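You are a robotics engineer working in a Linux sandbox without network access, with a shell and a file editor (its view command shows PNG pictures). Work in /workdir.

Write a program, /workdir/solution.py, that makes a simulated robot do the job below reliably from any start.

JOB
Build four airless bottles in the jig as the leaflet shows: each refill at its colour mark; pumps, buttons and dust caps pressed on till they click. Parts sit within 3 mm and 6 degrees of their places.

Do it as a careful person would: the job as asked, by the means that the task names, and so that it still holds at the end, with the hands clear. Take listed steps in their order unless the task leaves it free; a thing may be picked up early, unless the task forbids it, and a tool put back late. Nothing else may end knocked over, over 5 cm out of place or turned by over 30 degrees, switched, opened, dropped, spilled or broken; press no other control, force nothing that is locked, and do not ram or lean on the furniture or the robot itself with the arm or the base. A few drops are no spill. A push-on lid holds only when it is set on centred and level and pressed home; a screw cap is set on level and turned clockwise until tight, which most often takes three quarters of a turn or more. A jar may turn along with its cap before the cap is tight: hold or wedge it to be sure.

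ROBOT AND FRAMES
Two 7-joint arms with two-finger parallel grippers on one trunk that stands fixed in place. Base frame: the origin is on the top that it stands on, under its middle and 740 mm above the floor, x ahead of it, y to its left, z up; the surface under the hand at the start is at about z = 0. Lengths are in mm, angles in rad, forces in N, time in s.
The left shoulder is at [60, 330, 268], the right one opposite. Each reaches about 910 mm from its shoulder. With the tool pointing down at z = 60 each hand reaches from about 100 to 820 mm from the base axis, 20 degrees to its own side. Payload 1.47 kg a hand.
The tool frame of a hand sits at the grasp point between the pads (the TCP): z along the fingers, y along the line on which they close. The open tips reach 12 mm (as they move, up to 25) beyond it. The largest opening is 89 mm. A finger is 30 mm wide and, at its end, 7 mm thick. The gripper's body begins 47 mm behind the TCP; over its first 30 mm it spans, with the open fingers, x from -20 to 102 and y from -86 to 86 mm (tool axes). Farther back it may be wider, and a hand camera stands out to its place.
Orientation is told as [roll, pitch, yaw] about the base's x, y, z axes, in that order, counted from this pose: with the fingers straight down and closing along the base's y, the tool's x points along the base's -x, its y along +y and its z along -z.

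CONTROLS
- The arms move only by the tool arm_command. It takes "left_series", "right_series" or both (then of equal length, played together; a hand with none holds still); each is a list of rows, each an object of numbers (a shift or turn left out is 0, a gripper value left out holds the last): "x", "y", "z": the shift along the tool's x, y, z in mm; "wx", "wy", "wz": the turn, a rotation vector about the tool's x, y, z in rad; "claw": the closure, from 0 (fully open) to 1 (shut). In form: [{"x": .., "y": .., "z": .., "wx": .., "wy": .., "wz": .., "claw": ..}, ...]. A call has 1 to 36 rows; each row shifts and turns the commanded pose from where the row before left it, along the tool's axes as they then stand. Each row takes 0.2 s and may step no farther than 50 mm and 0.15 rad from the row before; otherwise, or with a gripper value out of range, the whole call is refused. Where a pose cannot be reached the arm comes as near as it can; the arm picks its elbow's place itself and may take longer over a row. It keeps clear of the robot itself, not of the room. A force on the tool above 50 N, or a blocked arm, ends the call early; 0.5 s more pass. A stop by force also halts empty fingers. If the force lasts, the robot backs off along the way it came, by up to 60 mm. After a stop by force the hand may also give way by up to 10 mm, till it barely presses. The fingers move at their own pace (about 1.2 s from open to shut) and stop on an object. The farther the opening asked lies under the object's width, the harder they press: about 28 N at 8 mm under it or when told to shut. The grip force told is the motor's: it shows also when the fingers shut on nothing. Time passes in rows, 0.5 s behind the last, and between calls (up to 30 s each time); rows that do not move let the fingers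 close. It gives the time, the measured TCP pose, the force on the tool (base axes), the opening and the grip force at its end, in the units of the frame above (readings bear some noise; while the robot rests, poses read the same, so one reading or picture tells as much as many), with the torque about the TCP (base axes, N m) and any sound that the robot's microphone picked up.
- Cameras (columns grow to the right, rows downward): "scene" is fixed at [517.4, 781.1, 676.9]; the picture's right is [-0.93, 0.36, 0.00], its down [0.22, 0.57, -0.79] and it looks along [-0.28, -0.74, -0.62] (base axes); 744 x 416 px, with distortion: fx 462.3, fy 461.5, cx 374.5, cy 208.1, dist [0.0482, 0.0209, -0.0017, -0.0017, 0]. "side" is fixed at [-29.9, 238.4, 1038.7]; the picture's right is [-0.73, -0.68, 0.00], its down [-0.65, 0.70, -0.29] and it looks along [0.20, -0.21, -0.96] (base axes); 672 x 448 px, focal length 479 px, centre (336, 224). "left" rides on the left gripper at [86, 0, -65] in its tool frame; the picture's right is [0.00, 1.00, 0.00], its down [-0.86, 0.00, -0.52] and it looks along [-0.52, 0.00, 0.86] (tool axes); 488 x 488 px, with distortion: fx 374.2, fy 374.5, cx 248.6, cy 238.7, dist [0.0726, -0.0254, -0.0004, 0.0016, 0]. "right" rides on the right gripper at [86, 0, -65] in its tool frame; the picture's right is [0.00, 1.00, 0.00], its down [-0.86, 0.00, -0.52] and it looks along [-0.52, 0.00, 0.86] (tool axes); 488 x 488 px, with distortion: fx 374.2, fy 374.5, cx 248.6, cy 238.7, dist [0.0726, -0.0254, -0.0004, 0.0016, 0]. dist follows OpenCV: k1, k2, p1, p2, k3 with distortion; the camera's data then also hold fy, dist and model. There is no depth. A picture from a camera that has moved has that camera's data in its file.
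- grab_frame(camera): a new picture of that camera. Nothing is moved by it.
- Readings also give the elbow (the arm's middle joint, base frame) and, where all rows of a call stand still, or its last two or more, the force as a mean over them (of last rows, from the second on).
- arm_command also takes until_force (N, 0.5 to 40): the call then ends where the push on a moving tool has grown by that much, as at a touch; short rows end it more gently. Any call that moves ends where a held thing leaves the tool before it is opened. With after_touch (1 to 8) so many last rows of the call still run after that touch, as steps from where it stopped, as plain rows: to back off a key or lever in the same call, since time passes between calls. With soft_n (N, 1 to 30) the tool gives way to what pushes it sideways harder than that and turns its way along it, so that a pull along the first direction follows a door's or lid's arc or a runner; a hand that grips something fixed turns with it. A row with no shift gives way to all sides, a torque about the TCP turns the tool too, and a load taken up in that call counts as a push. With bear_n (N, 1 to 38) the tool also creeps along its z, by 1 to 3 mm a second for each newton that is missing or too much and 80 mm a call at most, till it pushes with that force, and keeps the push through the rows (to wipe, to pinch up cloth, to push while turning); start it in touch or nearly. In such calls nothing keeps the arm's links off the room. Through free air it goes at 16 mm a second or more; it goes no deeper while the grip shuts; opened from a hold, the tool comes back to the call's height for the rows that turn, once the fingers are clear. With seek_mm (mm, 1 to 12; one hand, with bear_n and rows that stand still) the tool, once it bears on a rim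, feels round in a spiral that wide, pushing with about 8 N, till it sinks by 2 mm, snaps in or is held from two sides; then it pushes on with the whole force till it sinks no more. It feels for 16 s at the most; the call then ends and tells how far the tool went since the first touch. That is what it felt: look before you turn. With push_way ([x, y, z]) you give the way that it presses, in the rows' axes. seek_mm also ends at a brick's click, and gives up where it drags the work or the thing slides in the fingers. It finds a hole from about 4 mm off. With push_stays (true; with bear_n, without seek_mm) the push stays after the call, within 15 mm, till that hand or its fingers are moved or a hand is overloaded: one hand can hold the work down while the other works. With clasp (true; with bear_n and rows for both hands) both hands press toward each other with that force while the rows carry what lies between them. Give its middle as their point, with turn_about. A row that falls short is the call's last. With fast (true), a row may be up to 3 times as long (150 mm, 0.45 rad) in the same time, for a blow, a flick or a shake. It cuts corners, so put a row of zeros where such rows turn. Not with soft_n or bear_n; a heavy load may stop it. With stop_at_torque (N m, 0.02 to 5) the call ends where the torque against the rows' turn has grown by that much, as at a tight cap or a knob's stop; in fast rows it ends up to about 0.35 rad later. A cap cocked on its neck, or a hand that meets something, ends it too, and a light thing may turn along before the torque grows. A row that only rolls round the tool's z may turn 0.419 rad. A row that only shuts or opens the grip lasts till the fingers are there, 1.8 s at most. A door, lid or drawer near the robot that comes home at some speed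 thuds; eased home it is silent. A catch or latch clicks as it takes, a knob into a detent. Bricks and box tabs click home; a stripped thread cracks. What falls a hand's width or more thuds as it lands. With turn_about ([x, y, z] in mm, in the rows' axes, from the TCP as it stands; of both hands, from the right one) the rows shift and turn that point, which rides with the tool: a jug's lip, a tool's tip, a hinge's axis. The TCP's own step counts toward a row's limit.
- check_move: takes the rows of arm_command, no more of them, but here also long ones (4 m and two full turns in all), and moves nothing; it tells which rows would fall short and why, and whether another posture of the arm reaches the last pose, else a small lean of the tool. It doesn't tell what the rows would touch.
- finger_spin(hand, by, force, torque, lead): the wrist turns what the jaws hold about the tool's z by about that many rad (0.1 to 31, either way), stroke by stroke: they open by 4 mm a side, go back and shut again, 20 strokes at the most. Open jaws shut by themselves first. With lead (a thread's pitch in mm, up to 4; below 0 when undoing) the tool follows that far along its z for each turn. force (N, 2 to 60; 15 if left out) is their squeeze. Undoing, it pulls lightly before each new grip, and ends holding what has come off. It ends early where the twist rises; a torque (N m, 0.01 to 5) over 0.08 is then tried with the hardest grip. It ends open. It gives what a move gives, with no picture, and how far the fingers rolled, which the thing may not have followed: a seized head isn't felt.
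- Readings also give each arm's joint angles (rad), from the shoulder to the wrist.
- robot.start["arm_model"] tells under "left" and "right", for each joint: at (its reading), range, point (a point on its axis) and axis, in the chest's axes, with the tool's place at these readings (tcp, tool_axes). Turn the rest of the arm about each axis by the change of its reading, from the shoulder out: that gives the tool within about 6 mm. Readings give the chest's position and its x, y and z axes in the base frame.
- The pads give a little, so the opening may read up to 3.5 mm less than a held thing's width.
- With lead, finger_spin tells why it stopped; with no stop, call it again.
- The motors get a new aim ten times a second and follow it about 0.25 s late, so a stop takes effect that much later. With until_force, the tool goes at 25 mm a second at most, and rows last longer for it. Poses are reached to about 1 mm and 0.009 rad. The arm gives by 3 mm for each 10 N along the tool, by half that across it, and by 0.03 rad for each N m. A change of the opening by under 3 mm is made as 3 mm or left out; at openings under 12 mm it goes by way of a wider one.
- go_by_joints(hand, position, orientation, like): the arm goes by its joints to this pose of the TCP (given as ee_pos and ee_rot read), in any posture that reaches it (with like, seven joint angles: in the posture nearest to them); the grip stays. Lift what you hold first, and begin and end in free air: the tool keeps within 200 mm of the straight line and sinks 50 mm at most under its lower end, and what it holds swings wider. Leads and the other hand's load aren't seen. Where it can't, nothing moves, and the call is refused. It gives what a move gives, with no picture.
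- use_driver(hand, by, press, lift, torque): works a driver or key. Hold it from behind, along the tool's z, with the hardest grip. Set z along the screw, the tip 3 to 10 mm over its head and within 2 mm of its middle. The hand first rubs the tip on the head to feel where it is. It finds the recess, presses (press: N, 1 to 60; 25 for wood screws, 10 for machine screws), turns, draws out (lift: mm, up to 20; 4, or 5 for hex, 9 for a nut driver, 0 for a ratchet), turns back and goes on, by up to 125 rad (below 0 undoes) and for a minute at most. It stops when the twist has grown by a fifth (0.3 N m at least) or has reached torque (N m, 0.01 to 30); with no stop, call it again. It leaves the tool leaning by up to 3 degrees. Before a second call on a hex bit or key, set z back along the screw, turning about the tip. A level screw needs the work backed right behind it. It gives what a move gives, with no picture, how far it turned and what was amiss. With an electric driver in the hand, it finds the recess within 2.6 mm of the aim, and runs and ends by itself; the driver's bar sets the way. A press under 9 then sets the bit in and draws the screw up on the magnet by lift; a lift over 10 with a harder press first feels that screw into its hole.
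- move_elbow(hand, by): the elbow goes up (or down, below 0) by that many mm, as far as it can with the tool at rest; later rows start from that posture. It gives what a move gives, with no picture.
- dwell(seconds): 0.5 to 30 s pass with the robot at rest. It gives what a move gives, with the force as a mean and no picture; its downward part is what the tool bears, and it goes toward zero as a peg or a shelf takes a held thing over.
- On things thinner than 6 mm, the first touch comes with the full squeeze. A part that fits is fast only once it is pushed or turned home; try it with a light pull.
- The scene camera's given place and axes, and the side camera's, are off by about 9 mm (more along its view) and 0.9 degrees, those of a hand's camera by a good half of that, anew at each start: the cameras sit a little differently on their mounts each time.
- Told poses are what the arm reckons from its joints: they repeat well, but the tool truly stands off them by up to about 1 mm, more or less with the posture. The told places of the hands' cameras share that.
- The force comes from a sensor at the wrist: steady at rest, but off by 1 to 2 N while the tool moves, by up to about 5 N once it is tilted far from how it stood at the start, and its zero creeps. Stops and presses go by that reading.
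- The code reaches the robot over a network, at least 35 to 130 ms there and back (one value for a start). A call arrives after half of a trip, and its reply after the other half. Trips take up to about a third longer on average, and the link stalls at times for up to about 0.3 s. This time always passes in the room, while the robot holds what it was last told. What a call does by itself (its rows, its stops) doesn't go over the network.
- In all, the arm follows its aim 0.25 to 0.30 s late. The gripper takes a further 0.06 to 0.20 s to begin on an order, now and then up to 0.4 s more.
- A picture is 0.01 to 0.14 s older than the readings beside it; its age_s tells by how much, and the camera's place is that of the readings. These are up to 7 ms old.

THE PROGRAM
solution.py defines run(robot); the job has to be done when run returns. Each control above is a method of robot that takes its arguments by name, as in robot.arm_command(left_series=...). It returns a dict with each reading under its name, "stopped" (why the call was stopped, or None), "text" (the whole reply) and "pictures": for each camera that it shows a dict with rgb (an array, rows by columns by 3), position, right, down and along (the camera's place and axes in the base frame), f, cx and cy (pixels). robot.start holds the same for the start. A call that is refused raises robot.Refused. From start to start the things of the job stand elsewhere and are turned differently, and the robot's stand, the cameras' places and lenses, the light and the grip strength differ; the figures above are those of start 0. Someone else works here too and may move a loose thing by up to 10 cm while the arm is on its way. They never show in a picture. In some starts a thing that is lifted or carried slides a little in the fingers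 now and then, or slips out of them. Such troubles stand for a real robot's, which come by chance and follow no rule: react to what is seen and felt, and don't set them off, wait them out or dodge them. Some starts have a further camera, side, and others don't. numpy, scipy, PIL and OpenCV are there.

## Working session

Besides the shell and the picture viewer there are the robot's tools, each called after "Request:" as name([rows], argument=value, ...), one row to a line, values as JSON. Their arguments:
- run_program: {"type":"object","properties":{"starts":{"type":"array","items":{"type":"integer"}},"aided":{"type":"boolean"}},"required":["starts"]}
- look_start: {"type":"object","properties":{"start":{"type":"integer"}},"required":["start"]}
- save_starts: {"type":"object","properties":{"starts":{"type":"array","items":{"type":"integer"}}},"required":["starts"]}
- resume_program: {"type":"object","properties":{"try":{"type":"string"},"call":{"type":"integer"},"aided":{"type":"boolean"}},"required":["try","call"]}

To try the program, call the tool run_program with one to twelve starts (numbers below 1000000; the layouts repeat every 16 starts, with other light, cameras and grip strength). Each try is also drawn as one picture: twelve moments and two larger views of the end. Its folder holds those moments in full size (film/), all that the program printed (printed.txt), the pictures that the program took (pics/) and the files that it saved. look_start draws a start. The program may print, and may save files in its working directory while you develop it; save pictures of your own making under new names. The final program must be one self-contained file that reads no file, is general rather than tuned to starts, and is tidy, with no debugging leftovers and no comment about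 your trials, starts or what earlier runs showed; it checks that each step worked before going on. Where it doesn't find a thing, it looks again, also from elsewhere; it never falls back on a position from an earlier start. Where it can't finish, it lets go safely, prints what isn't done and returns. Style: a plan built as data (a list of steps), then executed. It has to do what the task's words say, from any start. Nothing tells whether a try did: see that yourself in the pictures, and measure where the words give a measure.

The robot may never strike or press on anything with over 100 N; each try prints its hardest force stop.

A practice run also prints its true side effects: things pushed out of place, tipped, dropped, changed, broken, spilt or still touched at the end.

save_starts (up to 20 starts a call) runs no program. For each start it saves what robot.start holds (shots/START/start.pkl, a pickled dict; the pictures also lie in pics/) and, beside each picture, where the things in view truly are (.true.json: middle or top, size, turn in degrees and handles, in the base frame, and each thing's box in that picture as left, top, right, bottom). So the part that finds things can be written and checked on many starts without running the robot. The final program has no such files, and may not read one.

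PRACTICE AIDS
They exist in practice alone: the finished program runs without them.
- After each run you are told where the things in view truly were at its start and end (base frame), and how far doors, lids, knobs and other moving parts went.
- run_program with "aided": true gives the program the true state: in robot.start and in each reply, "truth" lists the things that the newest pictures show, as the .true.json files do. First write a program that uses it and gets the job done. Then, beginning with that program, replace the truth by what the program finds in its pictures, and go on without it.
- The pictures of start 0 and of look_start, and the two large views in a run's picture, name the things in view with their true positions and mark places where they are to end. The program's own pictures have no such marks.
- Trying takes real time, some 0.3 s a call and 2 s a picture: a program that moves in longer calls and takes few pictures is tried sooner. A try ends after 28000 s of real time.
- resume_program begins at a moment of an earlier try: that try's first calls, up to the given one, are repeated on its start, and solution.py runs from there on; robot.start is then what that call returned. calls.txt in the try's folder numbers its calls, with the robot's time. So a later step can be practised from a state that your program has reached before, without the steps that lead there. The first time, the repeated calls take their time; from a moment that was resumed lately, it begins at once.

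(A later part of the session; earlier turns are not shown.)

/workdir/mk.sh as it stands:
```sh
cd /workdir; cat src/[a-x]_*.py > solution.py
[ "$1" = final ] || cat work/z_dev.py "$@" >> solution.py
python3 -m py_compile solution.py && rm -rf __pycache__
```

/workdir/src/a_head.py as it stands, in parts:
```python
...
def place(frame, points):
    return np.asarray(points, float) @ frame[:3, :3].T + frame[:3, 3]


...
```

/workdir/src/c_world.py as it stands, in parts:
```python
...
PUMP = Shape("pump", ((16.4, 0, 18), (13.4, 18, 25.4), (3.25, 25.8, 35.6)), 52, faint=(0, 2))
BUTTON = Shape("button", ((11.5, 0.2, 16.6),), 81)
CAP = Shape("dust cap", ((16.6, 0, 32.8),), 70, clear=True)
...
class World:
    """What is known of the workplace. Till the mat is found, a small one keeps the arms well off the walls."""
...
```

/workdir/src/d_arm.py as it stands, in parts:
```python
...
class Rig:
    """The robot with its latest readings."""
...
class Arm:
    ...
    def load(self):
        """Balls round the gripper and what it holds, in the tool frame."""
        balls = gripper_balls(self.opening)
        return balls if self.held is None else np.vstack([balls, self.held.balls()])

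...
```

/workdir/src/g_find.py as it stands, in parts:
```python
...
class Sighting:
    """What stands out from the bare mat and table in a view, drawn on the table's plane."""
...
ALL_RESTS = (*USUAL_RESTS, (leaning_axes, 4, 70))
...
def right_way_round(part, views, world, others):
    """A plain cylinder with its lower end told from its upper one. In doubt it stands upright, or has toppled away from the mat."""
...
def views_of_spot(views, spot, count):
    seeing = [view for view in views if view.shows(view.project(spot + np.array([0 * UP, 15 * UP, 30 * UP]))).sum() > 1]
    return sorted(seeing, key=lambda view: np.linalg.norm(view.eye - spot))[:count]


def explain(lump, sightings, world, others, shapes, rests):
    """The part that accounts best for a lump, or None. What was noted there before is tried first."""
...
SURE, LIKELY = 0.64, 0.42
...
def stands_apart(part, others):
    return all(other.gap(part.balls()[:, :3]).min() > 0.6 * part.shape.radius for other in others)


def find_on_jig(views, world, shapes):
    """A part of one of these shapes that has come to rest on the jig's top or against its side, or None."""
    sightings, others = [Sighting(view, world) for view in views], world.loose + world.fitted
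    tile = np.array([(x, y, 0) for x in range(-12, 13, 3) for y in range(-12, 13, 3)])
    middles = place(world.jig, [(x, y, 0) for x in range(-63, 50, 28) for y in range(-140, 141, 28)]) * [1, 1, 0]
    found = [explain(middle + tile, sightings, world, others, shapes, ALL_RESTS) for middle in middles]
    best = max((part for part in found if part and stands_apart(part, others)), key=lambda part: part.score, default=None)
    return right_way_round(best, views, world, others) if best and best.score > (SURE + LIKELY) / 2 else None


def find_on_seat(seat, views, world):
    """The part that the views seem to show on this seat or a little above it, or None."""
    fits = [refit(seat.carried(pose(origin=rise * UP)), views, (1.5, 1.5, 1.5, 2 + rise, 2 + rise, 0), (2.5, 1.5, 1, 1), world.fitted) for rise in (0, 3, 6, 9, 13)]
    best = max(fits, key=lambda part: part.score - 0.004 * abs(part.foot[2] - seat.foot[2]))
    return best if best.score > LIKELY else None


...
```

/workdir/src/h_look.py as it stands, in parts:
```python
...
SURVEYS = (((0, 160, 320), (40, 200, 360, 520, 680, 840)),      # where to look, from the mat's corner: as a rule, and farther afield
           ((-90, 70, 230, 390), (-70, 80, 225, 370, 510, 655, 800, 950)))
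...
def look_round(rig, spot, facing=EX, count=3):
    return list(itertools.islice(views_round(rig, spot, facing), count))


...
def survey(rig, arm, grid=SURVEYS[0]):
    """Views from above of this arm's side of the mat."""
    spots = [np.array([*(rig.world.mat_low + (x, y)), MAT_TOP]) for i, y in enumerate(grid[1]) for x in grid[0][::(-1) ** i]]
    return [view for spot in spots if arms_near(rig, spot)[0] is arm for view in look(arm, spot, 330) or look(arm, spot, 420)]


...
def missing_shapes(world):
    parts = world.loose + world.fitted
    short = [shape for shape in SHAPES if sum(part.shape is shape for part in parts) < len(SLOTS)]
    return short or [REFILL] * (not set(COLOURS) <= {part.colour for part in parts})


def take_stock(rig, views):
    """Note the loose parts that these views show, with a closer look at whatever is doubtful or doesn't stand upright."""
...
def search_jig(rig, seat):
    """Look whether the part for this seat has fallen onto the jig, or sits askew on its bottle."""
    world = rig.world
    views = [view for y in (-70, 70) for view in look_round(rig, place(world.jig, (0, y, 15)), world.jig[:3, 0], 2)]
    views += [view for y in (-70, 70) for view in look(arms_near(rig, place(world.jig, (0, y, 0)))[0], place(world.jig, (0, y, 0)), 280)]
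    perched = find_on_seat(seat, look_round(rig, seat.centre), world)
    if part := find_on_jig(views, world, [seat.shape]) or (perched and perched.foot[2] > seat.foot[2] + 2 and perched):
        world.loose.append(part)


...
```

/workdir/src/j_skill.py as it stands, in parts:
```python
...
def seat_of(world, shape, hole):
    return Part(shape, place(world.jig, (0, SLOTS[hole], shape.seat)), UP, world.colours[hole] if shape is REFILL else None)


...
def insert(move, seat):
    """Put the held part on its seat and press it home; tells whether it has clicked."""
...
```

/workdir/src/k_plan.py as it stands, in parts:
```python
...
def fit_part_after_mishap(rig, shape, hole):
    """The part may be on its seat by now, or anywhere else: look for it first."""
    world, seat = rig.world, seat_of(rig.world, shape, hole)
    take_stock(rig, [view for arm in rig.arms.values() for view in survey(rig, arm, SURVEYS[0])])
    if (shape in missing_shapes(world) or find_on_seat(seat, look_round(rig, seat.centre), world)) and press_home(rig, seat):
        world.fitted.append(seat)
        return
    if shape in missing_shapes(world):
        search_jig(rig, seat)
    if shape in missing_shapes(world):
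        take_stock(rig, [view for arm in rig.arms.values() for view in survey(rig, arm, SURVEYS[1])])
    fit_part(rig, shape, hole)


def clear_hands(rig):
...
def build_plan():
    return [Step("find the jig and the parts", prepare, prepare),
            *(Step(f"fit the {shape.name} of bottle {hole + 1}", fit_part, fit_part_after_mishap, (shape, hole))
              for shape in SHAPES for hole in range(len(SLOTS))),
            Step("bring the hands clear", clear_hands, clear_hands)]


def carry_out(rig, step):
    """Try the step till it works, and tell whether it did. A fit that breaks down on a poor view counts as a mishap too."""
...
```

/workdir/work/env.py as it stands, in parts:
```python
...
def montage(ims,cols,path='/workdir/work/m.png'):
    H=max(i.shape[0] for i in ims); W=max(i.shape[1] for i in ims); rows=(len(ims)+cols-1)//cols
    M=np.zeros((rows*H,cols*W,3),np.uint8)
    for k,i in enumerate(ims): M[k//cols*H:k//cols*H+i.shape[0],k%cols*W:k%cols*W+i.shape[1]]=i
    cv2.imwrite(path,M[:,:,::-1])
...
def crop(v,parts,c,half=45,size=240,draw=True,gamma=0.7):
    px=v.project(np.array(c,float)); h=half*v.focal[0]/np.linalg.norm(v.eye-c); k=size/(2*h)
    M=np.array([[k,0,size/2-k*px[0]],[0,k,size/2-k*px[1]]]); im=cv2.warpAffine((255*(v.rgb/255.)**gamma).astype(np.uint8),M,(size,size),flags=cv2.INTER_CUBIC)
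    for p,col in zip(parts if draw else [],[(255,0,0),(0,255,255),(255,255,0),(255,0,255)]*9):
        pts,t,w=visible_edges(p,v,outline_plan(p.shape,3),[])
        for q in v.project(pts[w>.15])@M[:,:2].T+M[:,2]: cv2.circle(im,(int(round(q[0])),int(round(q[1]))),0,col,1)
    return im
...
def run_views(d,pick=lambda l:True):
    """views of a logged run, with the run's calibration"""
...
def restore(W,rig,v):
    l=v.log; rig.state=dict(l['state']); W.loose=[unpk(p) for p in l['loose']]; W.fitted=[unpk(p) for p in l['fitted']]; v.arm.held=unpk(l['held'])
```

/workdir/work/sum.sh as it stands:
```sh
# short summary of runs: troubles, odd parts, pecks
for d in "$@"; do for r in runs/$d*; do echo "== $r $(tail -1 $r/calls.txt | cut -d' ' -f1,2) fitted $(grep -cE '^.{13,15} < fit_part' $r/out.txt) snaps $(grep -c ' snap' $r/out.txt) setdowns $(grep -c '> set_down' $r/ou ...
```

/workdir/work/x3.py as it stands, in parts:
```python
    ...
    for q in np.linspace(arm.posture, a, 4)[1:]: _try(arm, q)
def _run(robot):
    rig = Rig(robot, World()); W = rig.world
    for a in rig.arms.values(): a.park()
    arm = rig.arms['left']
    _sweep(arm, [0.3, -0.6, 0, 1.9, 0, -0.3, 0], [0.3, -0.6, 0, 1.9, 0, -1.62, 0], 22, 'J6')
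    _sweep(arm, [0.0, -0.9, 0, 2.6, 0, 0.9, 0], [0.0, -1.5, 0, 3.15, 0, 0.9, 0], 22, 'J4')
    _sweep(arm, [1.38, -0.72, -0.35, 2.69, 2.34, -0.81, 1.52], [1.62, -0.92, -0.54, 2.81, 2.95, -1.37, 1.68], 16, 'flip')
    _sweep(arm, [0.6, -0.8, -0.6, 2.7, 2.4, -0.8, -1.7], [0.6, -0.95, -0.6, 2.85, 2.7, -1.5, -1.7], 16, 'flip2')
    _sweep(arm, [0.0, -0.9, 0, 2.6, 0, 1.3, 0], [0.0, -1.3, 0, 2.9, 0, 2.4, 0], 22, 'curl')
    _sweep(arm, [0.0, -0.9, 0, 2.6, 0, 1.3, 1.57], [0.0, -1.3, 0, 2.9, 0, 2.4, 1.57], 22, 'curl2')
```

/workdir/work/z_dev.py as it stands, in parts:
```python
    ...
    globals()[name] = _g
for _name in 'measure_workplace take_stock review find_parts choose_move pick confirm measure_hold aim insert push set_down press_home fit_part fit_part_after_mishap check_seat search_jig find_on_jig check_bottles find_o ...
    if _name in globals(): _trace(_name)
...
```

Request:
run_program(starts=[1,2,4,7,12])

```text
start 1: the program ran to its end; ended at 2617 s after 1747 calls; force stops 0; side effects: none; picture: runs/032_start1/film.png
truly, at the start (base frame, mm): outer shell middle [164.0, 224.0, 37.0], turned 137.0 degrees; serum refill middle [382.0, 229.0, 50.0], turned 14.0 degrees; outer shell middle [370.0, -178.0, 47.0], turned -26.0 degrees; serum refill middle [238.0, 230.0, 50.0], turned 159.0 degrees; outer shell middle [390.0, -81.0, 47.0], turned -91.0 degrees; serum refill middle [431.0, 203.0, 50.0], turned -144.0 degrees; outer shell middle [414.0, 142.0, 47.0], turned -18.0 degrees; serum refill middle [330.0, 241.0, 50.0], turned -96.0 degrees; airless pump middle [206.0, -39.0, 28.0], turned -164.0 degrees; push button middle [207.0, -269.0, 19.0], turned 104.0 degrees; dust cap middle [196.0, -473.0, 27.0], turned -114.0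 degrees; airless pump middle [391.0, 58.0, 28.0], turned 77.0 degrees; push button middle [371.0, -473.0, 19.0], turned -151.0 degrees; dust cap middle [492.0, -472.0, 27.0], turned 173.0 degrees; airless pump middle [428.0, -129.0, 28.0], turned 79.0 degrees; push button middle [495.0, -340.0, 19.0], turned 60.0 degrees
truly, at the end (base frame, mm): outer shell middle [290.0, 13.0, 53.0], turned 107.0 degrees; serum refill middle [290.0, 13.0, 60.0], turned 30.0 degrees; outer shell middle [290.0, -172.0, 53.0], turned -56.0 degrees; serum refill middle [290.0, -48.0, 60.0], turned 174.0 degrees; outer shell middle [290.0, -110.0, 53.0], turned -149.0 degrees; serum refill middle [289.0, -111.0, 60.0], turned -174.0 degrees; outer shell middle [290.0, -48.0, 53.0], turned -67.0 degrees; serum refill middle [290.0, -172.0, 60.0], turned -155.0 degrees; airless pump middle [290.0, -110.0, 108.0], turned 167.0 degrees; push button middle [290.0, -172.0, 128.0], turned -91.0 degrees; dust cap middle [290.0, -48.0, 125.0], turned -85.0 degrees; airless pump middle [290.0, -48.0, 108.0], turned 80.0 degrees; push button middle [290.0, 13.0, 128.0], turned -89.0 degrees; dust cap middle [290.0, 13.0, 125.0], turned -100.0 degrees; airless pump middle [290.0, -172.0, 108.0], turned 50.0 degrees; push button middle [290.0, -110.0, 128.0], turned -30.0 degrees
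fit the refill of bottle 2: injected drop high
fit the refill of bottle 3: injected drop hover
fit the pump of bottle 2: injected drop lift
fit the pump of bottle 3: injected drop hover
fit the pump of bottle 4: the right arm was stopped (right hand): the held thing left the tool; the commanded pose is now the measured one
fit the pump of bottle 4: the right arm fell short of its aim
fit the pump of bottle 4: injected drop lift
fit the pump of bottle 4: injected drop high
fit the button of bottle 3: injected drop high

start 2: the program ran to its end; ended at 2270 s after 1478 calls; force stops 0; side effects: airless refill on the floor; picture: runs/032_start2/film.png
truly, at the start (base frame, mm): outer shell middle [255.0, 382.0, 47.0], turned -180.0 degrees; serum refill middle [346.0, 282.0, 50.0], turned 162.0 degrees; outer shell middle [324.0, 220.0, 47.0], turned -90.0 degrees; serum refill middle [163.0, 263.0, 40.0], turned 154.0 degrees; outer shell middle [444.0, 154.0, 47.0], turned 52.0 degrees; serum refill middle [434.0, 299.0, 50.0], turned 149.0 degrees; outer shell middle [372.0, 16.0, 47.0], turned -116.0 degrees; serum refill middle [317.0, 344.0, 50.0], turned -81.0 degrees; airless pump middle [172.0, -52.0, 23.0], turned 6.0 degrees; push button middle [207.0, -378.0, 19.0], turned -105.0 degrees; dust cap middle [189.0, -294.0, 27.0], turned -23.0 degrees; airless pump middle [485.0, 14.0, 28.0], turned 99.0 degrees; push button middle [324.0, -331.0, 19.0], turned -99.0 degrees; dust cap middle [433.0, -396.0, 27.0], turned 114.0 degrees; airless pump middle [452.0, -127.0, 28.0], turned 174.0 degrees; push button middle [375.0, -206.0, 19.0], turned -147.0 degrees
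truly, at the end (base frame, mm): outer shell middle [290.0, 114.0, 53.0], turned -150.0 degrees; serum refill middle [295.0, 261.0, 23.0], turned 105.0 degrees; outer shell middle [290.0, 51.0, 53.0], turned -61.0 degrees; serum refill middle [163.0, 263.0, 40.0], turned 154.0 degrees; outer shell middle [290.0, -11.0, 53.0], turned 37.0 degrees; serum refill middle [430.0, 790.0, -727.0], turned 76.0 degrees; outer shell middle [290.0, -73.0, 53.0], turned -116.0 degrees; serum refill middle [291.0, -73.0, 60.0], turned -128.0 degrees; airless pump middle [172.0, -52.0, 23.0], turned 6.0 degrees; push button middle [207.0, -378.0, 19.0], turned -105.0 degrees; dust cap middle [189.0, -294.0, 27.0], turned -23.0 degrees; airless pump middle [485.0, 14.0, 28.0], turned 99.0 degrees; push button middle [324.0, -331.0, 19.0], turned -99.0 degrees; dust cap middle [433.0, -396.0, 27.0], turned 114.0 degrees; airless pump middle [452.0, -127.0, 28.0], turned 174.0 degrees; push button middle [375.0, -206.0, 19.0], turned -147.0 degrees
fit the shell of bottle 3: injected drop hover
fit the refill of bottle 2: injected drop lift
fit the refill of bottle 2: no refill is to be seen
fit the refill of bottle 2: no refill is to be seen
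fit the refill of bottle 2: no refill is to be seen
fit the refill of bottle 2: no refill is to be seen
fit the refill of bottle 2: no refill is to be seen
Not done: fit the refill of bottle 2; fit the refill of bottle 3; fit the refill of bottle 4; fit the pump of bottle 1; fit the pump of bottle 2; fit the pump of bottle 3; fit the pump of bottle 4; fit the button of bottle 1; fit the button of bottle 2; fit the button of bottle 3; fit the button of bottle 4; fit the dust cap of bottle 1; fit the dust cap of bottle 2; fit the dust cap of bottle 3; fit the dust cap of bottle 4

start 4: the program ran to its end; ended at 2296 s after 1541 calls; force stops 0; side effects: none; picture: runs/032_start4/film.png
truly, at the start (base frame, mm): outer shell middle [207.0, 111.0, 47.0], turned 131.0 degrees; serum refill middle [406.0, 364.0, 50.0], turned -146.0 degrees; outer shell middle [431.0, 97.0, 47.0], turned -60.0 degrees; serum refill middle [229.0, 441.0, 50.0], turned -34.0 degrees; outer shell middle [385.0, 272.0, 47.0], turned 118.0 degrees; serum refill middle [497.0, 395.0, 50.0], turned 38.0 degrees; outer shell middle [271.0, 306.0, 47.0], turned 168.0 degrees; serum refill middle [343.0, 393.0, 50.0], turned 44.0 degrees; airless pump middle [207.0, -228.0, 28.0], turned 22.0 degrees; push button middle [208.0, -61.0, 19.0], turned -55.0 degrees; dust cap middle [217.0, -299.0, 27.0], turned 116.0 degrees; airless pump middle [453.0, 175.0, 28.0], turned -157.0 degrees; push button middle [363.0, -282.0, 19.0], turned -179.0 degrees; dust cap middle [364.0, -228.0, 27.0], turned 28.0 degrees; airless pump middle [380.0, 164.0, 28.0], turned 7.0 degrees; push button middle [284.0, -115.0, 19.0], turned -33.0 degrees
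truly, at the end (base frame, mm): outer shell middle [291.0, 27.0, 53.0], turned 134.0 degrees; serum refill middle [290.0, 213.0, 60.0], turned 124.0 degrees; outer shell middle [290.0, 90.0, 53.0], turned -1.0 degrees; serum refill middle [291.0, 151.0, 60.0], turned -76.0 degrees; outer shell middle [291.0, 151.0, 53.0], turned 90.0 degrees; serum refill middle [290.0, 89.0, 60.0], turned -8.0 degrees; outer shell middle [290.0, 214.0, 53.0], turned 153.0 degrees; serum refill middle [290.0, 28.0, 60.0], turned 1.0 degrees; airless pump middle [290.0, 214.0, 108.0], turned 67.0 degrees; push button middle [291.0, 27.0, 128.0], turned -92.0 degrees; dust cap middle [217.0, -299.0, 27.0], turned 116.0 degrees; airless pump middle [290.0, 90.0, 108.0], turned -142.0 degrees; push button middle [291.0, 151.0, 128.0], turned -91.0 degrees; dust cap middle [364.0, -228.0, 27.0], turned 28.0 degrees; airless pump middle [291.0, 27.0, 108.0], turned 6.0 degrees; push button middle [290.0, 90.0, 128.0], turned -89.0 degrees
fit the shell of bottle 1: injected drop high
fit the shell of bottle 3: injected drop high
fit the button of bottle 4: injected drop lift
fit the button of bottle 4: injected drop high
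fit the button of bottle 4: no button is to be seen
fit the button of bottle 4: no button is to be seen
fit the button of bottle 4: no button is to be seen
fit the button of bottle 4: no button is to be seen
Not done: fit the button of bottle 4; fit the dust cap of bottle 1; fit the dust cap of bottle 2; fit the dust cap of bottle 3; fit the dust cap of bottle 4

start 7: the program ran to its end; ended at 1734 s after 1184 calls; force stops 0; side effects: none; picture: runs/032_start7/film.png
truly, at the start (base frame, mm): outer shell middle [166.0, 124.0, 37.0], turned 12.0 degrees; serum refill middle [395.0, 326.0, 50.0], turned 83.0 degrees; outer shell middle [302.0, 180.0, 47.0], turned -80.0 degrees; serum refill middle [204.0, 282.0, 50.0], turned 123.0 degrees; outer shell middle [458.0, -3.0, 47.0], turned -66.0 degrees; serum refill middle [447.0, 316.0, 50.0], turned 12.0 degrees; outer shell middle [413.0, 237.0, 47.0], turned -81.0 degrees; serum refill middle [340.0, 287.0, 50.0], turned -49.0 degrees; airless pump middle [175.0, 23.0, 24.0], turned 71.0 degrees; push button middle [220.0, -311.0, 19.0], turned 69.0 degrees; dust cap middle [211.0, -370.0, 27.0], turned -86.0 degrees; airless pump middle [469.0, 85.0, 28.0], turned 104.0 degrees; push button middle [358.0, -395.0, 19.0], turned -104.0 degrees; dust cap middle [488.0, -365.0, 27.0], turned 70.0 degrees; airless pump middle [433.0, -73.0, 28.0], turned 36.0 degrees; push button middle [428.0, -261.0, 19.0], turned -157.0 degrees
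truly, at the end (base frame, mm): outer shell middle [290.0, -11.0, 53.0], turned 60.0 degrees; serum refill middle [290.0, 113.0, 60.0], turned 77.0 degrees; outer shell middle [290.0, 51.0, 53.0], turned -138.0 degrees; serum refill middle [290.0, 51.0, 60.0], turned 93.0 degrees; outer shell middle [290.0, -72.0, 53.0], turned -51.0 degrees; serum refill middle [291.0, -11.0, 60.0], turned -46.0 degrees; outer shell middle [291.0, 113.0, 53.0], turned -66.0 degrees; serum refill middle [290.0, -72.0, 60.0], turned -137.0 degrees; airless pump middle [291.0, 113.0, 108.0], turned -6.0 degrees; push button middle [290.0, -11.0, 128.0], turned -90.0 degrees; dust cap middle [290.0, 51.0, 125.0], turned 78.0 degrees; airless pump middle [290.0, -11.0, 108.0], turned 119.0 degrees; push button middle [290.0, 51.0, 128.0], turned -85.0 degrees; dust cap middle [291.0, 113.0, 125.0], turned 161.0 degrees; airless pump middle [290.0, -72.0, 108.0], turned 53.0 degrees; push button middle [290.0, -72.0, 128.0], turned -88.0 degrees
fit the shell of bottle 2: injected drop hover
fit the shell of bottle 3: injected drop hover
fit the pump of bottle 1: injected drop high
fit the button of bottle 3: the button is not in the fingers
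fit the button of bottle 3: injected drop lift
fit the dust cap of bottle 4: injected drop hover

start 12: the program ran to its end; ended at 1262 s after 869 calls; force stops 0; side effects: none; picture: runs/032_start12/film.png
truly, at the start (base frame, mm): outer shell middle [162.0, 210.0, 37.0], turned -174.0 degrees; serum refill middle [371.0, 327.0, 50.0], turned 44.0 degrees; outer shell middle [393.0, -113.0, 47.0], turned 133.0 degrees; serum refill middle [171.0, 340.0, 40.0], turned 58.0 degrees; outer shell middle [373.0, 152.0, 47.0], turned -106.0 degrees; serum refill middle [456.0, 295.0, 50.0], turned -90.0 degrees; outer shell middle [476.0, -4.0, 47.0], turned 104.0 degrees; serum refill middle [304.0, 332.0, 50.0], turned -46.0 degrees; airless pump middle [234.0, -342.0, 28.0], turned 15.0 degrees; push button middle [220.0, -245.0, 19.0], turned 119.0 degrees; dust cap middle [204.0, -102.0, 27.0], turned -26.0 degrees; airless pump middle [381.0, -60.0, 28.0], turned 176.0 degrees; push button middle [434.0, -312.0, 19.0], turned -60.0 degrees; dust cap middle [419.0, -406.0, 27.0], turned 129.0 degrees; airless pump middle [272.0, -147.0, 28.0], turned 80.0 degrees; push button middle [315.0, -318.0, 19.0], turned 15.0 degrees
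truly, at the end (base frame, mm): outer shell middle [291.0, 112.0, 53.0], turned 153.0 degrees; serum refill middle [290.0, 112.0, 60.0], turned 4.0 degrees; outer shell middle [290.0, -74.0, 53.0], turned 151.0 degrees; serum refill middle [291.0, 50.0, 60.0], turned 40.0 degrees; outer shell middle [290.0, -12.0, 53.0], turned -135.0 degrees; serum refill middle [290.0, -12.0, 60.0], turned -91.0 degrees; outer shell middle [290.0, 50.0, 53.0], turned 91.0 degrees; serum refill middle [290.0, -73.0, 60.0], turned -84.0 degrees; airless pump middle [291.0, 112.0, 108.0], turned -150.0 degrees; push button middle [290.0, -74.0, 128.0], turned -91.0 degrees; dust cap middle [290.0, -74.0, 125.0], turned -41.0 degrees; airless pump middle [290.0, 50.0, 108.0], turned 176.0 degrees; push button middle [291.0, 112.0, 128.0], turned -90.0 degrees; dust cap middle [290.0, 50.0, 125.0], turned 24.0 degrees; airless pump middle [290.0, -74.0, 108.0], turned 64.0 degrees; push button middle [290.0, -12.0, 128.0], turned -90.0 degrees
fit the shell of bottle 2: injected drop hover
fit the shell of bottle 3: injected drop lift
fit the dust cap of bottle 4: injected drop lift
```

```bash
cd /workdir && bash mk.sh; bash work/sum.sh 032 | grep -v feel_way_in; grep -E "DROP|press_home|find_on_jig|search_jig|find_on_seat" runs/032_start4/out.txt | grep -v '> find_on\|refill' | tail -22 | sed 's/  */ /g' | cut -c1-140
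```

```text
== runs/032_start1 1746 2617.1 fitted 21 snaps 12 setdowns 13 refused 1
[ 200 301.6] < press_home True 0.2s
[ 212 322.6] DROP high refill[ 289.9 -111.2 167.1]yellow(0.00)
[ 269 402.4] < press_home True 0.2s
[ 283 424.9] DROP hover refill[289.2 -48.5 151.2]green(0.75)
[ 351 533.8] < press_home True 0.2s
[ 404 611.9] DROP lift pump[205.3 -38.2 123.4](0.00)
[ 497 738.7] DROP hover pump[289.4 -48.6 139. ](0.71)
[ 558 828.5] < press_home True 0.2s
[ 568 845.0] ! the right arm was stopped (right hand): the held thing left the tool
[ 643 973.6] DROP lift pump[339.8 -40.5 122.1][-0.22 -0.98 -0. ](0.00)
[ 770 1186.8] DROP high pump[289.6 13.9 202.8](0.00)
[ 842 1300.8] < press_home True 0.2s
[1475 2241.1] DROP high button[289.9 -47.8 223.2](0.00)
[1531 2319.8] < press_home True 0.1s
== runs/032_start12 866 1262.2 fitted 22 snaps 12 setdowns 0 refused 3
[ 130 202.6] DROP hover shell[290. -11.1 96.7](0.60)
[ 185 285.4] < press_home True 0.2s
[ 194 299.6] DROP lift shell[475.2 -4.6 142.3](0.00)
[ 768 1124.8] DROP lift dust cap[ 477.6 -404.7 121.7](0.00)
[ 831 1212.3] < press_home False 0.1s
== runs/032_start2 1478 2270.1 fitted 5 snaps 0 setdowns 0 refused 0
[ 143 209.5] DROP hover shell[289.4 51.6 96.8](0.68)
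[ 213 307.7] < press_home True 0.2s
[ 261 378.5] DROP lift refill[432.7 299.3 145.2]yellow(0.00)
[ 356 515.9] < press_home False 0.1s
[ 393 568.5] < find_on_jig None 73.8s
[ 514 768.3] ! no refill is to be seen 
[ 592 889.9] < press_home False 0.2s
[ 628 939.0] < find_on_jig None 72.1s
[ 748 1135.5] ! no refill is to be seen 
[ 827 1255.4] < press_home False 0.2s
[ 863 1304.5] < find_on_jig None 75.2s
[ 984 1498.4] ! no refill is to be seen 
[1070 1626.9] < press_home False 0.2s
[1106 1675.9] < find_on_jig None 72.0s
[1228 1874.1] ! no refill is to be seen 
[1321 2016.3] < press_home False 0.2s
[1357 2065.1] < find_on_jig None 69.9s
[1476 2258.8] ! no refill is to be seen 
== runs/032_start4 1541 2296.0 fitted 15 snaps 7 setdowns 1 refused 0
[ 104 162.1] DROP high shell[290.3 26.6 148.3](0.00)
[ 190 290.8] < press_home True 0.2s
[ 219 335.1] DROP high shell[290.5 152. 147.2](0.00)
[ 302 454.2] < press_home True 0.1s
[ 679 992.8] DROP lift button[426.4 -38.2 116.1][ 1. 0.03 -0. ](0.00)
[ 786 1145.5] DROP high button[290.4 213.1 222.3](0.00)
[ 866 1257.9] < press_home False 0.2s
[ 895 1296.0] < find_on_jig None 36.1s
[ 978 1420.6] ! no button is to be seen 
[1038 1517.7] < press_home False 0.2s
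[1067 1553.6] < find_on_jig None 34.8s
[1153 1682.2] ! no button is to be seen 
[1233 1808.4] < press_home False 0.2s
[1260 1844.7] < find_on_jig None 35.0s
[1344 1972.2] ! no button is to be seen 
[1427 2109.2] < press_home False 0.2s
[1455 2147.8] < find_on_jig None 32.5s
[1538 2275.0] ! no button is to be seen 
== runs/032_start7 1182 1734.3 fitted 21 snaps 12 setdowns 1 refused 2
[ 137 215.6] DROP hover shell[289.9 -10.9 96.9](0.65)
[ 228 362.9] < press_home True 0.2s
[ 240 380.6] DROP hover shell[289.9 51.3 96.4](0.73)
[ 328 517.7] < press_home True 0.2s
[ 437 699.5] DROP high pump[289.8 -73.1 202.7](0.00)
[ 525 827.1] < press_home True 0.2s
[ 723 1085.3] ! the button is not in the fingers 
[ 814 1211.9] DROP lift button[ 435.6 -385.8 112.7](0.00)
[1108 1617.3] DROP hover dust cap[290.5 113.6 174.7](0.77)
[1181 1731.5] < press_home True 0.2s
[ 866 1257.9] > search_jig button[290. 212.9 127.3](0.00)
[ 895 1296.0] < find_on_seat None 0.2s
[ 895 1296.0] < find_on_jig None 36.1s
[ 895 1296.0] < search_jig None 37.3s
[1026 1493.0] > press_home button[290. 212.9 127.3](0.00)
[1038 1517.7] < press_home False 0.2s
[1038 1517.7] > search_jig button[290. 212.9 127.3](0.00)
[1067 1553.6] < find_on_seat None 0.2s
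[1067 1553.6] < find_on_jig None 34.8s
[1067 1553.6] < search_jig None 35.9s
[1220 1783.2] > press_home button[290. 212.9 127.3](0.00)
[1233 1808.4] < press_home False 0.2s
[1233 1808.4] > search_jig button[290. 212.9 127.3](0.00)
[1260 1844.7] < find_on_seat None 0.2s
[1260 1844.7] < find_on_jig None 35.0s
[1260 1844.7] < search_jig None 36.1s
[1413 2082.0] > press_home button[290. 212.9 127.3](0.00)
[1427 2109.2] < press_home False 0.2s
[1427 2109.2] > search_jig button[290. 212.9 127.3](0.00)
[1455 2147.8] < find_on_seat None 0.2s
[1455 2147.8] < find_on_jig None 32.5s
[1455 2147.8] < search_jig None 33.5s
```

View /workdir/runs/032_start4/film/11_2296s.png

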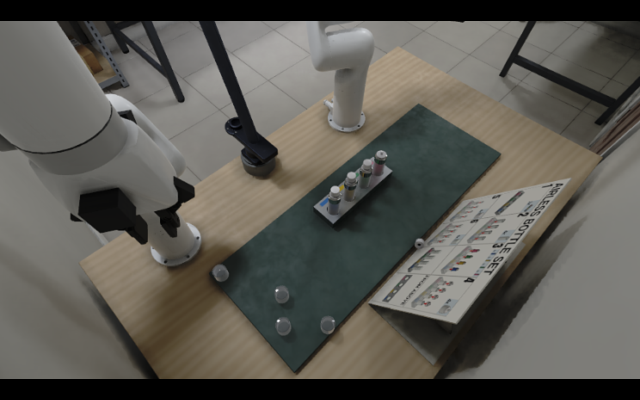

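```bash
cd /workdir && cat > work/t_gut.py <<'EOF'
import sys; sys.path.insert(0,'work')
from env import *
W,rig,V=run_views('032_start4',lambda l: 790<=l['n']<=978 and 'survey' in l['stack'])
restore(W,rig,V[-1]); print(len(V),W.leaflet[:3,3],W.mat_high)
S=[Sighting(v,W) for v in V]; others=W.loose+W.fitted
tile = np.array([(x, y, 0) for x in range(-12, 13, 3) for y in range(-12, 13, 3)])
t=time.time(); best=[]
for shape in (BUTTON,CAP,PUMP):
  R=[]
  for y in range(-210,211,28):
    m=place(W.leaflet,(-8,y,0))*[1,1,0]
    p=explain(m+tile,S,W,others,[shape],ALL_RESTS); R.append(p)
  print(shape.name,[round(p.score,2) if p else None for p in R],time.time()-t)
  p=max(R,key=lambda p:p.score); print(p.centre,p.axis); best.append(p)
p=best[0]
montage([crop(v,[p],p.centre,45,240) for v in views_of_spot(V,p.centre,6)],6)
EOF
python3 work/t_gut.py
```

```text
50 [519.61 119.94   0.  ] [508.59 559.5 ]
button [np.float64(0.32), np.float64(0.32), np.float64(0.27), np.float64(0.31), np.float64(0.31), np.float64(0.34), np.float64(0.4), np.float64(0.62), np.float64(0.57), np.float64(0.36), np.float64(0.32), np.float64(0.31), np.float64(0.31), np.float64(0.28), np.float64(0.29), np.float64(0.28)] 10.622786045074463
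[516.94 121.16  21.65] [ 0.26 -0.79  0.55]
dust cap [np.float64(0.26), np.float64(0.26), np.float64(0.33), np.float64(0.37), np.float64(0.3), np.float64(0.34), np.float64(0.32), np.float64(0.34), np.float64(0.37), np.float64(0.33), np.float64(0.32), np.float64(0.36), np.float64(0.34), np.float64(0.11), np.float64(0.32), np.float64(0.3)] 22.10590386390686
[526.3    1.31  18.65] [-0.99  0.02  0.16]
pump [np.float64(0.16), np.float64(0.39), np.float64(0.43), np.float64(0.42), np.float64(0.44), np.float64(0.25), np.float64(0.29), np.float64(0.39), np.float64(0.41), np.float64(0.32), np.float64(0.47), np.float64(0.39), np.float64(0.47), np.float64(0.46), np.float64(0.28), np.float64(0.15)] 39.495322704315186
[512.68 187.45  27.48] [1.   0.   0.03]
```

View /workdir/work/m.png

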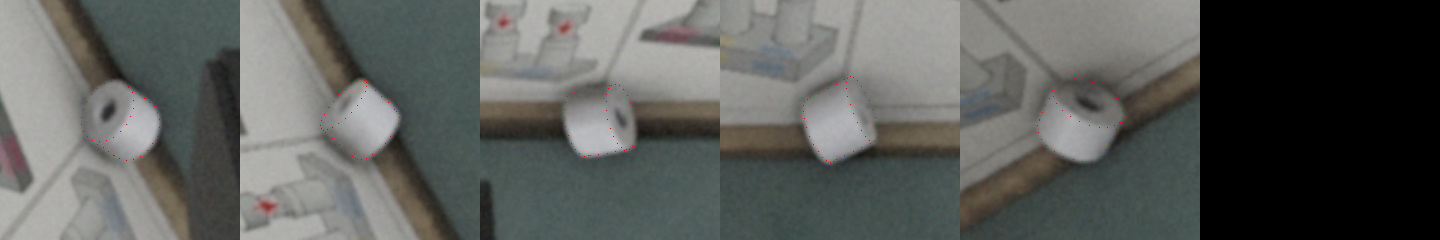

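```bash
cd /workdir && python3 - <<'EOF'
def sub(f,a,b):
    s=open(f).read(); assert s.count(a)==1,(f,a,s.count(a)); open(f,'w').write(s.replace(a,b))
s=open('src/g_find.py').read()
a=s.index('def find_on_jig'); b=s.index('def find_on_seat')
s=s[:a]+'''def find_by_outline(views, world, shape, spots, bar=(SURE + LIKELY) / 2):
    """A part of this shape near one of these spots, where there is no bare ground for it to stand out from; or None."""
    sightings, others = [Sighting(view, world) for view in views], world.loose + world.fitted
    tile = np.array([(x, y, 0) for x in range(-12, 13, 3) for y in range(-12, 13, 3)])
    found = [explain(spot * [1, 1, 0] + tile, sightings, world, others, [shape], ALL_RESTS) for spot in spots]
    best = max((part for part in found if part and stands_apart(part, others)), key=lambda part: part.score, default=None)
    return right_way_round(best, views, world, others) if best and best.score > bar else None


'''+s[b:]
open('src/g_find.py','w').write(s)
sub('src/h_look.py','''    if part := find_on_jig(views, world, [seat.shape]) or (perched and perched.foot[2] > seat.foot[2] + 2 and perched):
        world.loose.append(part)
''','''    spots = place(world.jig, [(x, y, 0) for x in range(-63, 50, 28) for y in range(-140, 141, 28)])
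    if part := find_by_outline(views, world, seat.shape, spots):
        world.loose.append(part)
    elif perched and perched.foot[2] > seat.foot[2] + 2:
        world.loose.append(perched)


def search_leaflet(rig, shape, views):
    """Look whether a part of this shape has rolled against the leaflet: in these views, then more closely."""
    world = rig.world
    if glimpse := find_by_outline(views, world, shape, place(world.leaflet, [(-8, y, 0) for y in range(-210, 211, 28)]), LIKELY):
        views = look_round(rig, glimpse.centre) + views_of_spot(views, glimpse.centre, 2)
        if part := find_by_outline(views, world, shape, [glimpse.centre]):
            world.loose.append(part)
''')
sub('src/k_plan.py','''        take_stock(rig, [view for arm in rig.arms.values() for view in survey(rig, arm, SURVEYS[1])])
    fit_part''','''        views = [view for arm in rig.arms.values() for view in survey(rig, arm, SURVEYS[1])]
        take_stock(rig, views)
        if shape in missing_shapes(world):
            search_leaflet(rig, shape, views)
    fit_part''')
sub('work/z_dev.py','search_jig find_on_jig','search_jig search_leaflet find_by_outline')
sub('work/sum.sh','< find_on_jig','< find_by_outline')
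import pickle,numpy as np
L,w,m=pickle.load(open('runs/032_start4/log.pkl','rb'))
conv=lambda x: f'np.array({np.array(x).tolist()})'
open('work/z_res.py','w').write(f'''

def _run(robot):
    W = World({conv(w[0])}, {conv(w[1])}, {conv(w[2])}, {conv(w[3])}, {w[4]!r}); rig = Rig(robot, W)
''' + ''.join(f"    rig.arms['{h}'].mount, rig.arms['{h}'].slack = {conv(m[h][0])}, {conv(m[h][1])}\n" for h in m) + '''    plan = build_plan(); N = 16
    W.fitted = [seat_of(W, *s.arguments) for s in plan[1:N]]
    clear_hands(rig); plan[N].action = plan[N].retry
    for step in plan[N:]:
        if not carry_out(rig, step): print('gave up'); return
''')
EOF
grep -n "def measure_leaflet" -A22 src/f_room.py; bash mk.sh work/z_res.py; sed -n 786,792p runs/032_start4/calls.txt
```

```text
96:def measure_leaflet(views, world):
97-    half = LEAFLET_SIZE[0] / 2
98-    edges = joined([segment((0, -half, 3), (0, half, 3), 12)] + [segment((0, y, 0), (0, y, 250), 8) for y in (-half, half)])
99-
100-    def outline(view, values):
101-        frame = level_frame(*values[:2], 0, values[2] / 100) @ pose(turn(LEAFLET_LEAN * EY))
102-        return place(frame, edges[0]), edges[1] @ frame[:3, :3].T, np.ones(len(edges[0]))
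103-
104-    guesses = [(world.mat_high[0] + 10, (world.mat_low[1] + world.mat_high[1]) / 2 + shift, 0) for shift in (-20, 0, 20)]
105-    values = max((fit_edges(views, outline, guess, (8, 15, 2), (8, 5, 3, 2)) for guess in guesses), key=lambda v: edge_match(views, outline, v))
106-    world.leaflet = level_frame(*values[:2], 0, values[2] / 100)
786 1145.5 s go_by_joints
787 1146.8 s arm_command
788 1148.5 s dwell
789 1149.7 s arm_command
790 1151.0 s arm_command
791 1152.4 s go_by_joints
792 1153.8 s go_by_joints
```

Request:
resume_program(try="032_start4", call=792)

```text
start 4: the program ran to its end; ended at 1859 s after 464 calls; force stops 0; side effects: none; picture: runs/033_start4/film.png
truly, at the start (base frame, mm): outer shell middle [207.0, 111.0, 47.0], turned 131.0 degrees; serum refill middle [406.0, 364.0, 50.0], turned -146.0 degrees; outer shell middle [431.0, 97.0, 47.0], turned -60.0 degrees; serum refill middle [229.0, 441.0, 50.0], turned -34.0 degrees; outer shell middle [385.0, 272.0, 47.0], turned 118.0 degrees; serum refill middle [497.0, 395.0, 50.0], turned 38.0 degrees; outer shell middle [271.0, 306.0, 47.0], turned 168.0 degrees; serum refill middle [343.0, 393.0, 50.0], turned 44.0 degrees; airless pump middle [207.0, -228.0, 28.0], turned 22.0 degrees; push button middle [208.0, -61.0, 19.0], turned -55.0 degrees; dust cap middle [217.0, -299.0, 27.0], turned 116.0 degrees; airless pump middle [453.0, 175.0, 28.0], turned -157.0 degrees; push button middle [363.0, -282.0, 19.0], turned -179.0 degrees; dust cap middle [364.0, -228.0, 27.0], turned 28.0 degrees; airless pump middle [380.0, 164.0, 28.0], turned 7.0 degrees; push button middle [284.0, -115.0, 19.0], turned -33.0 degrees
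truly, at the end (base frame, mm): outer shell middle [290.0, 26.0, 53.0], turned 134.0 degrees; serum refill middle [291.0, 212.0, 60.0], turned 125.0 degrees; outer shell middle [290.0, 88.0, 53.0], turned -1.0 degrees; serum refill middle [291.0, 151.0, 60.0], turned -77.0 degrees; outer shell middle [291.0, 151.0, 53.0], turned 89.0 degrees; serum refill middle [290.0, 88.0, 60.0], turned -8.0 degrees; outer shell middle [291.0, 213.0, 53.0], turned 154.0 degrees; serum refill middle [290.0, 27.0, 60.0], turned 1.0 degrees; airless pump middle [291.0, 213.0, 108.0], turned 68.0 degrees; push button middle [290.0, 26.0, 128.0], turned -92.0 degrees; dust cap middle [291.0, 213.0, 125.0], turned -139.0 degrees; airless pump middle [290.0, 88.0, 108.0], turned -142.0 degrees; push button middle [291.0, 151.0, 128.0], turned -92.0 degrees; dust cap middle [290.0, 26.0, 125.0], turned -167.0 degrees; airless pump middle [290.0, 26.0, 108.0], turned 6.0 degrees; push button middle [290.0, 88.0, 128.0], turned -88.0 degrees
```

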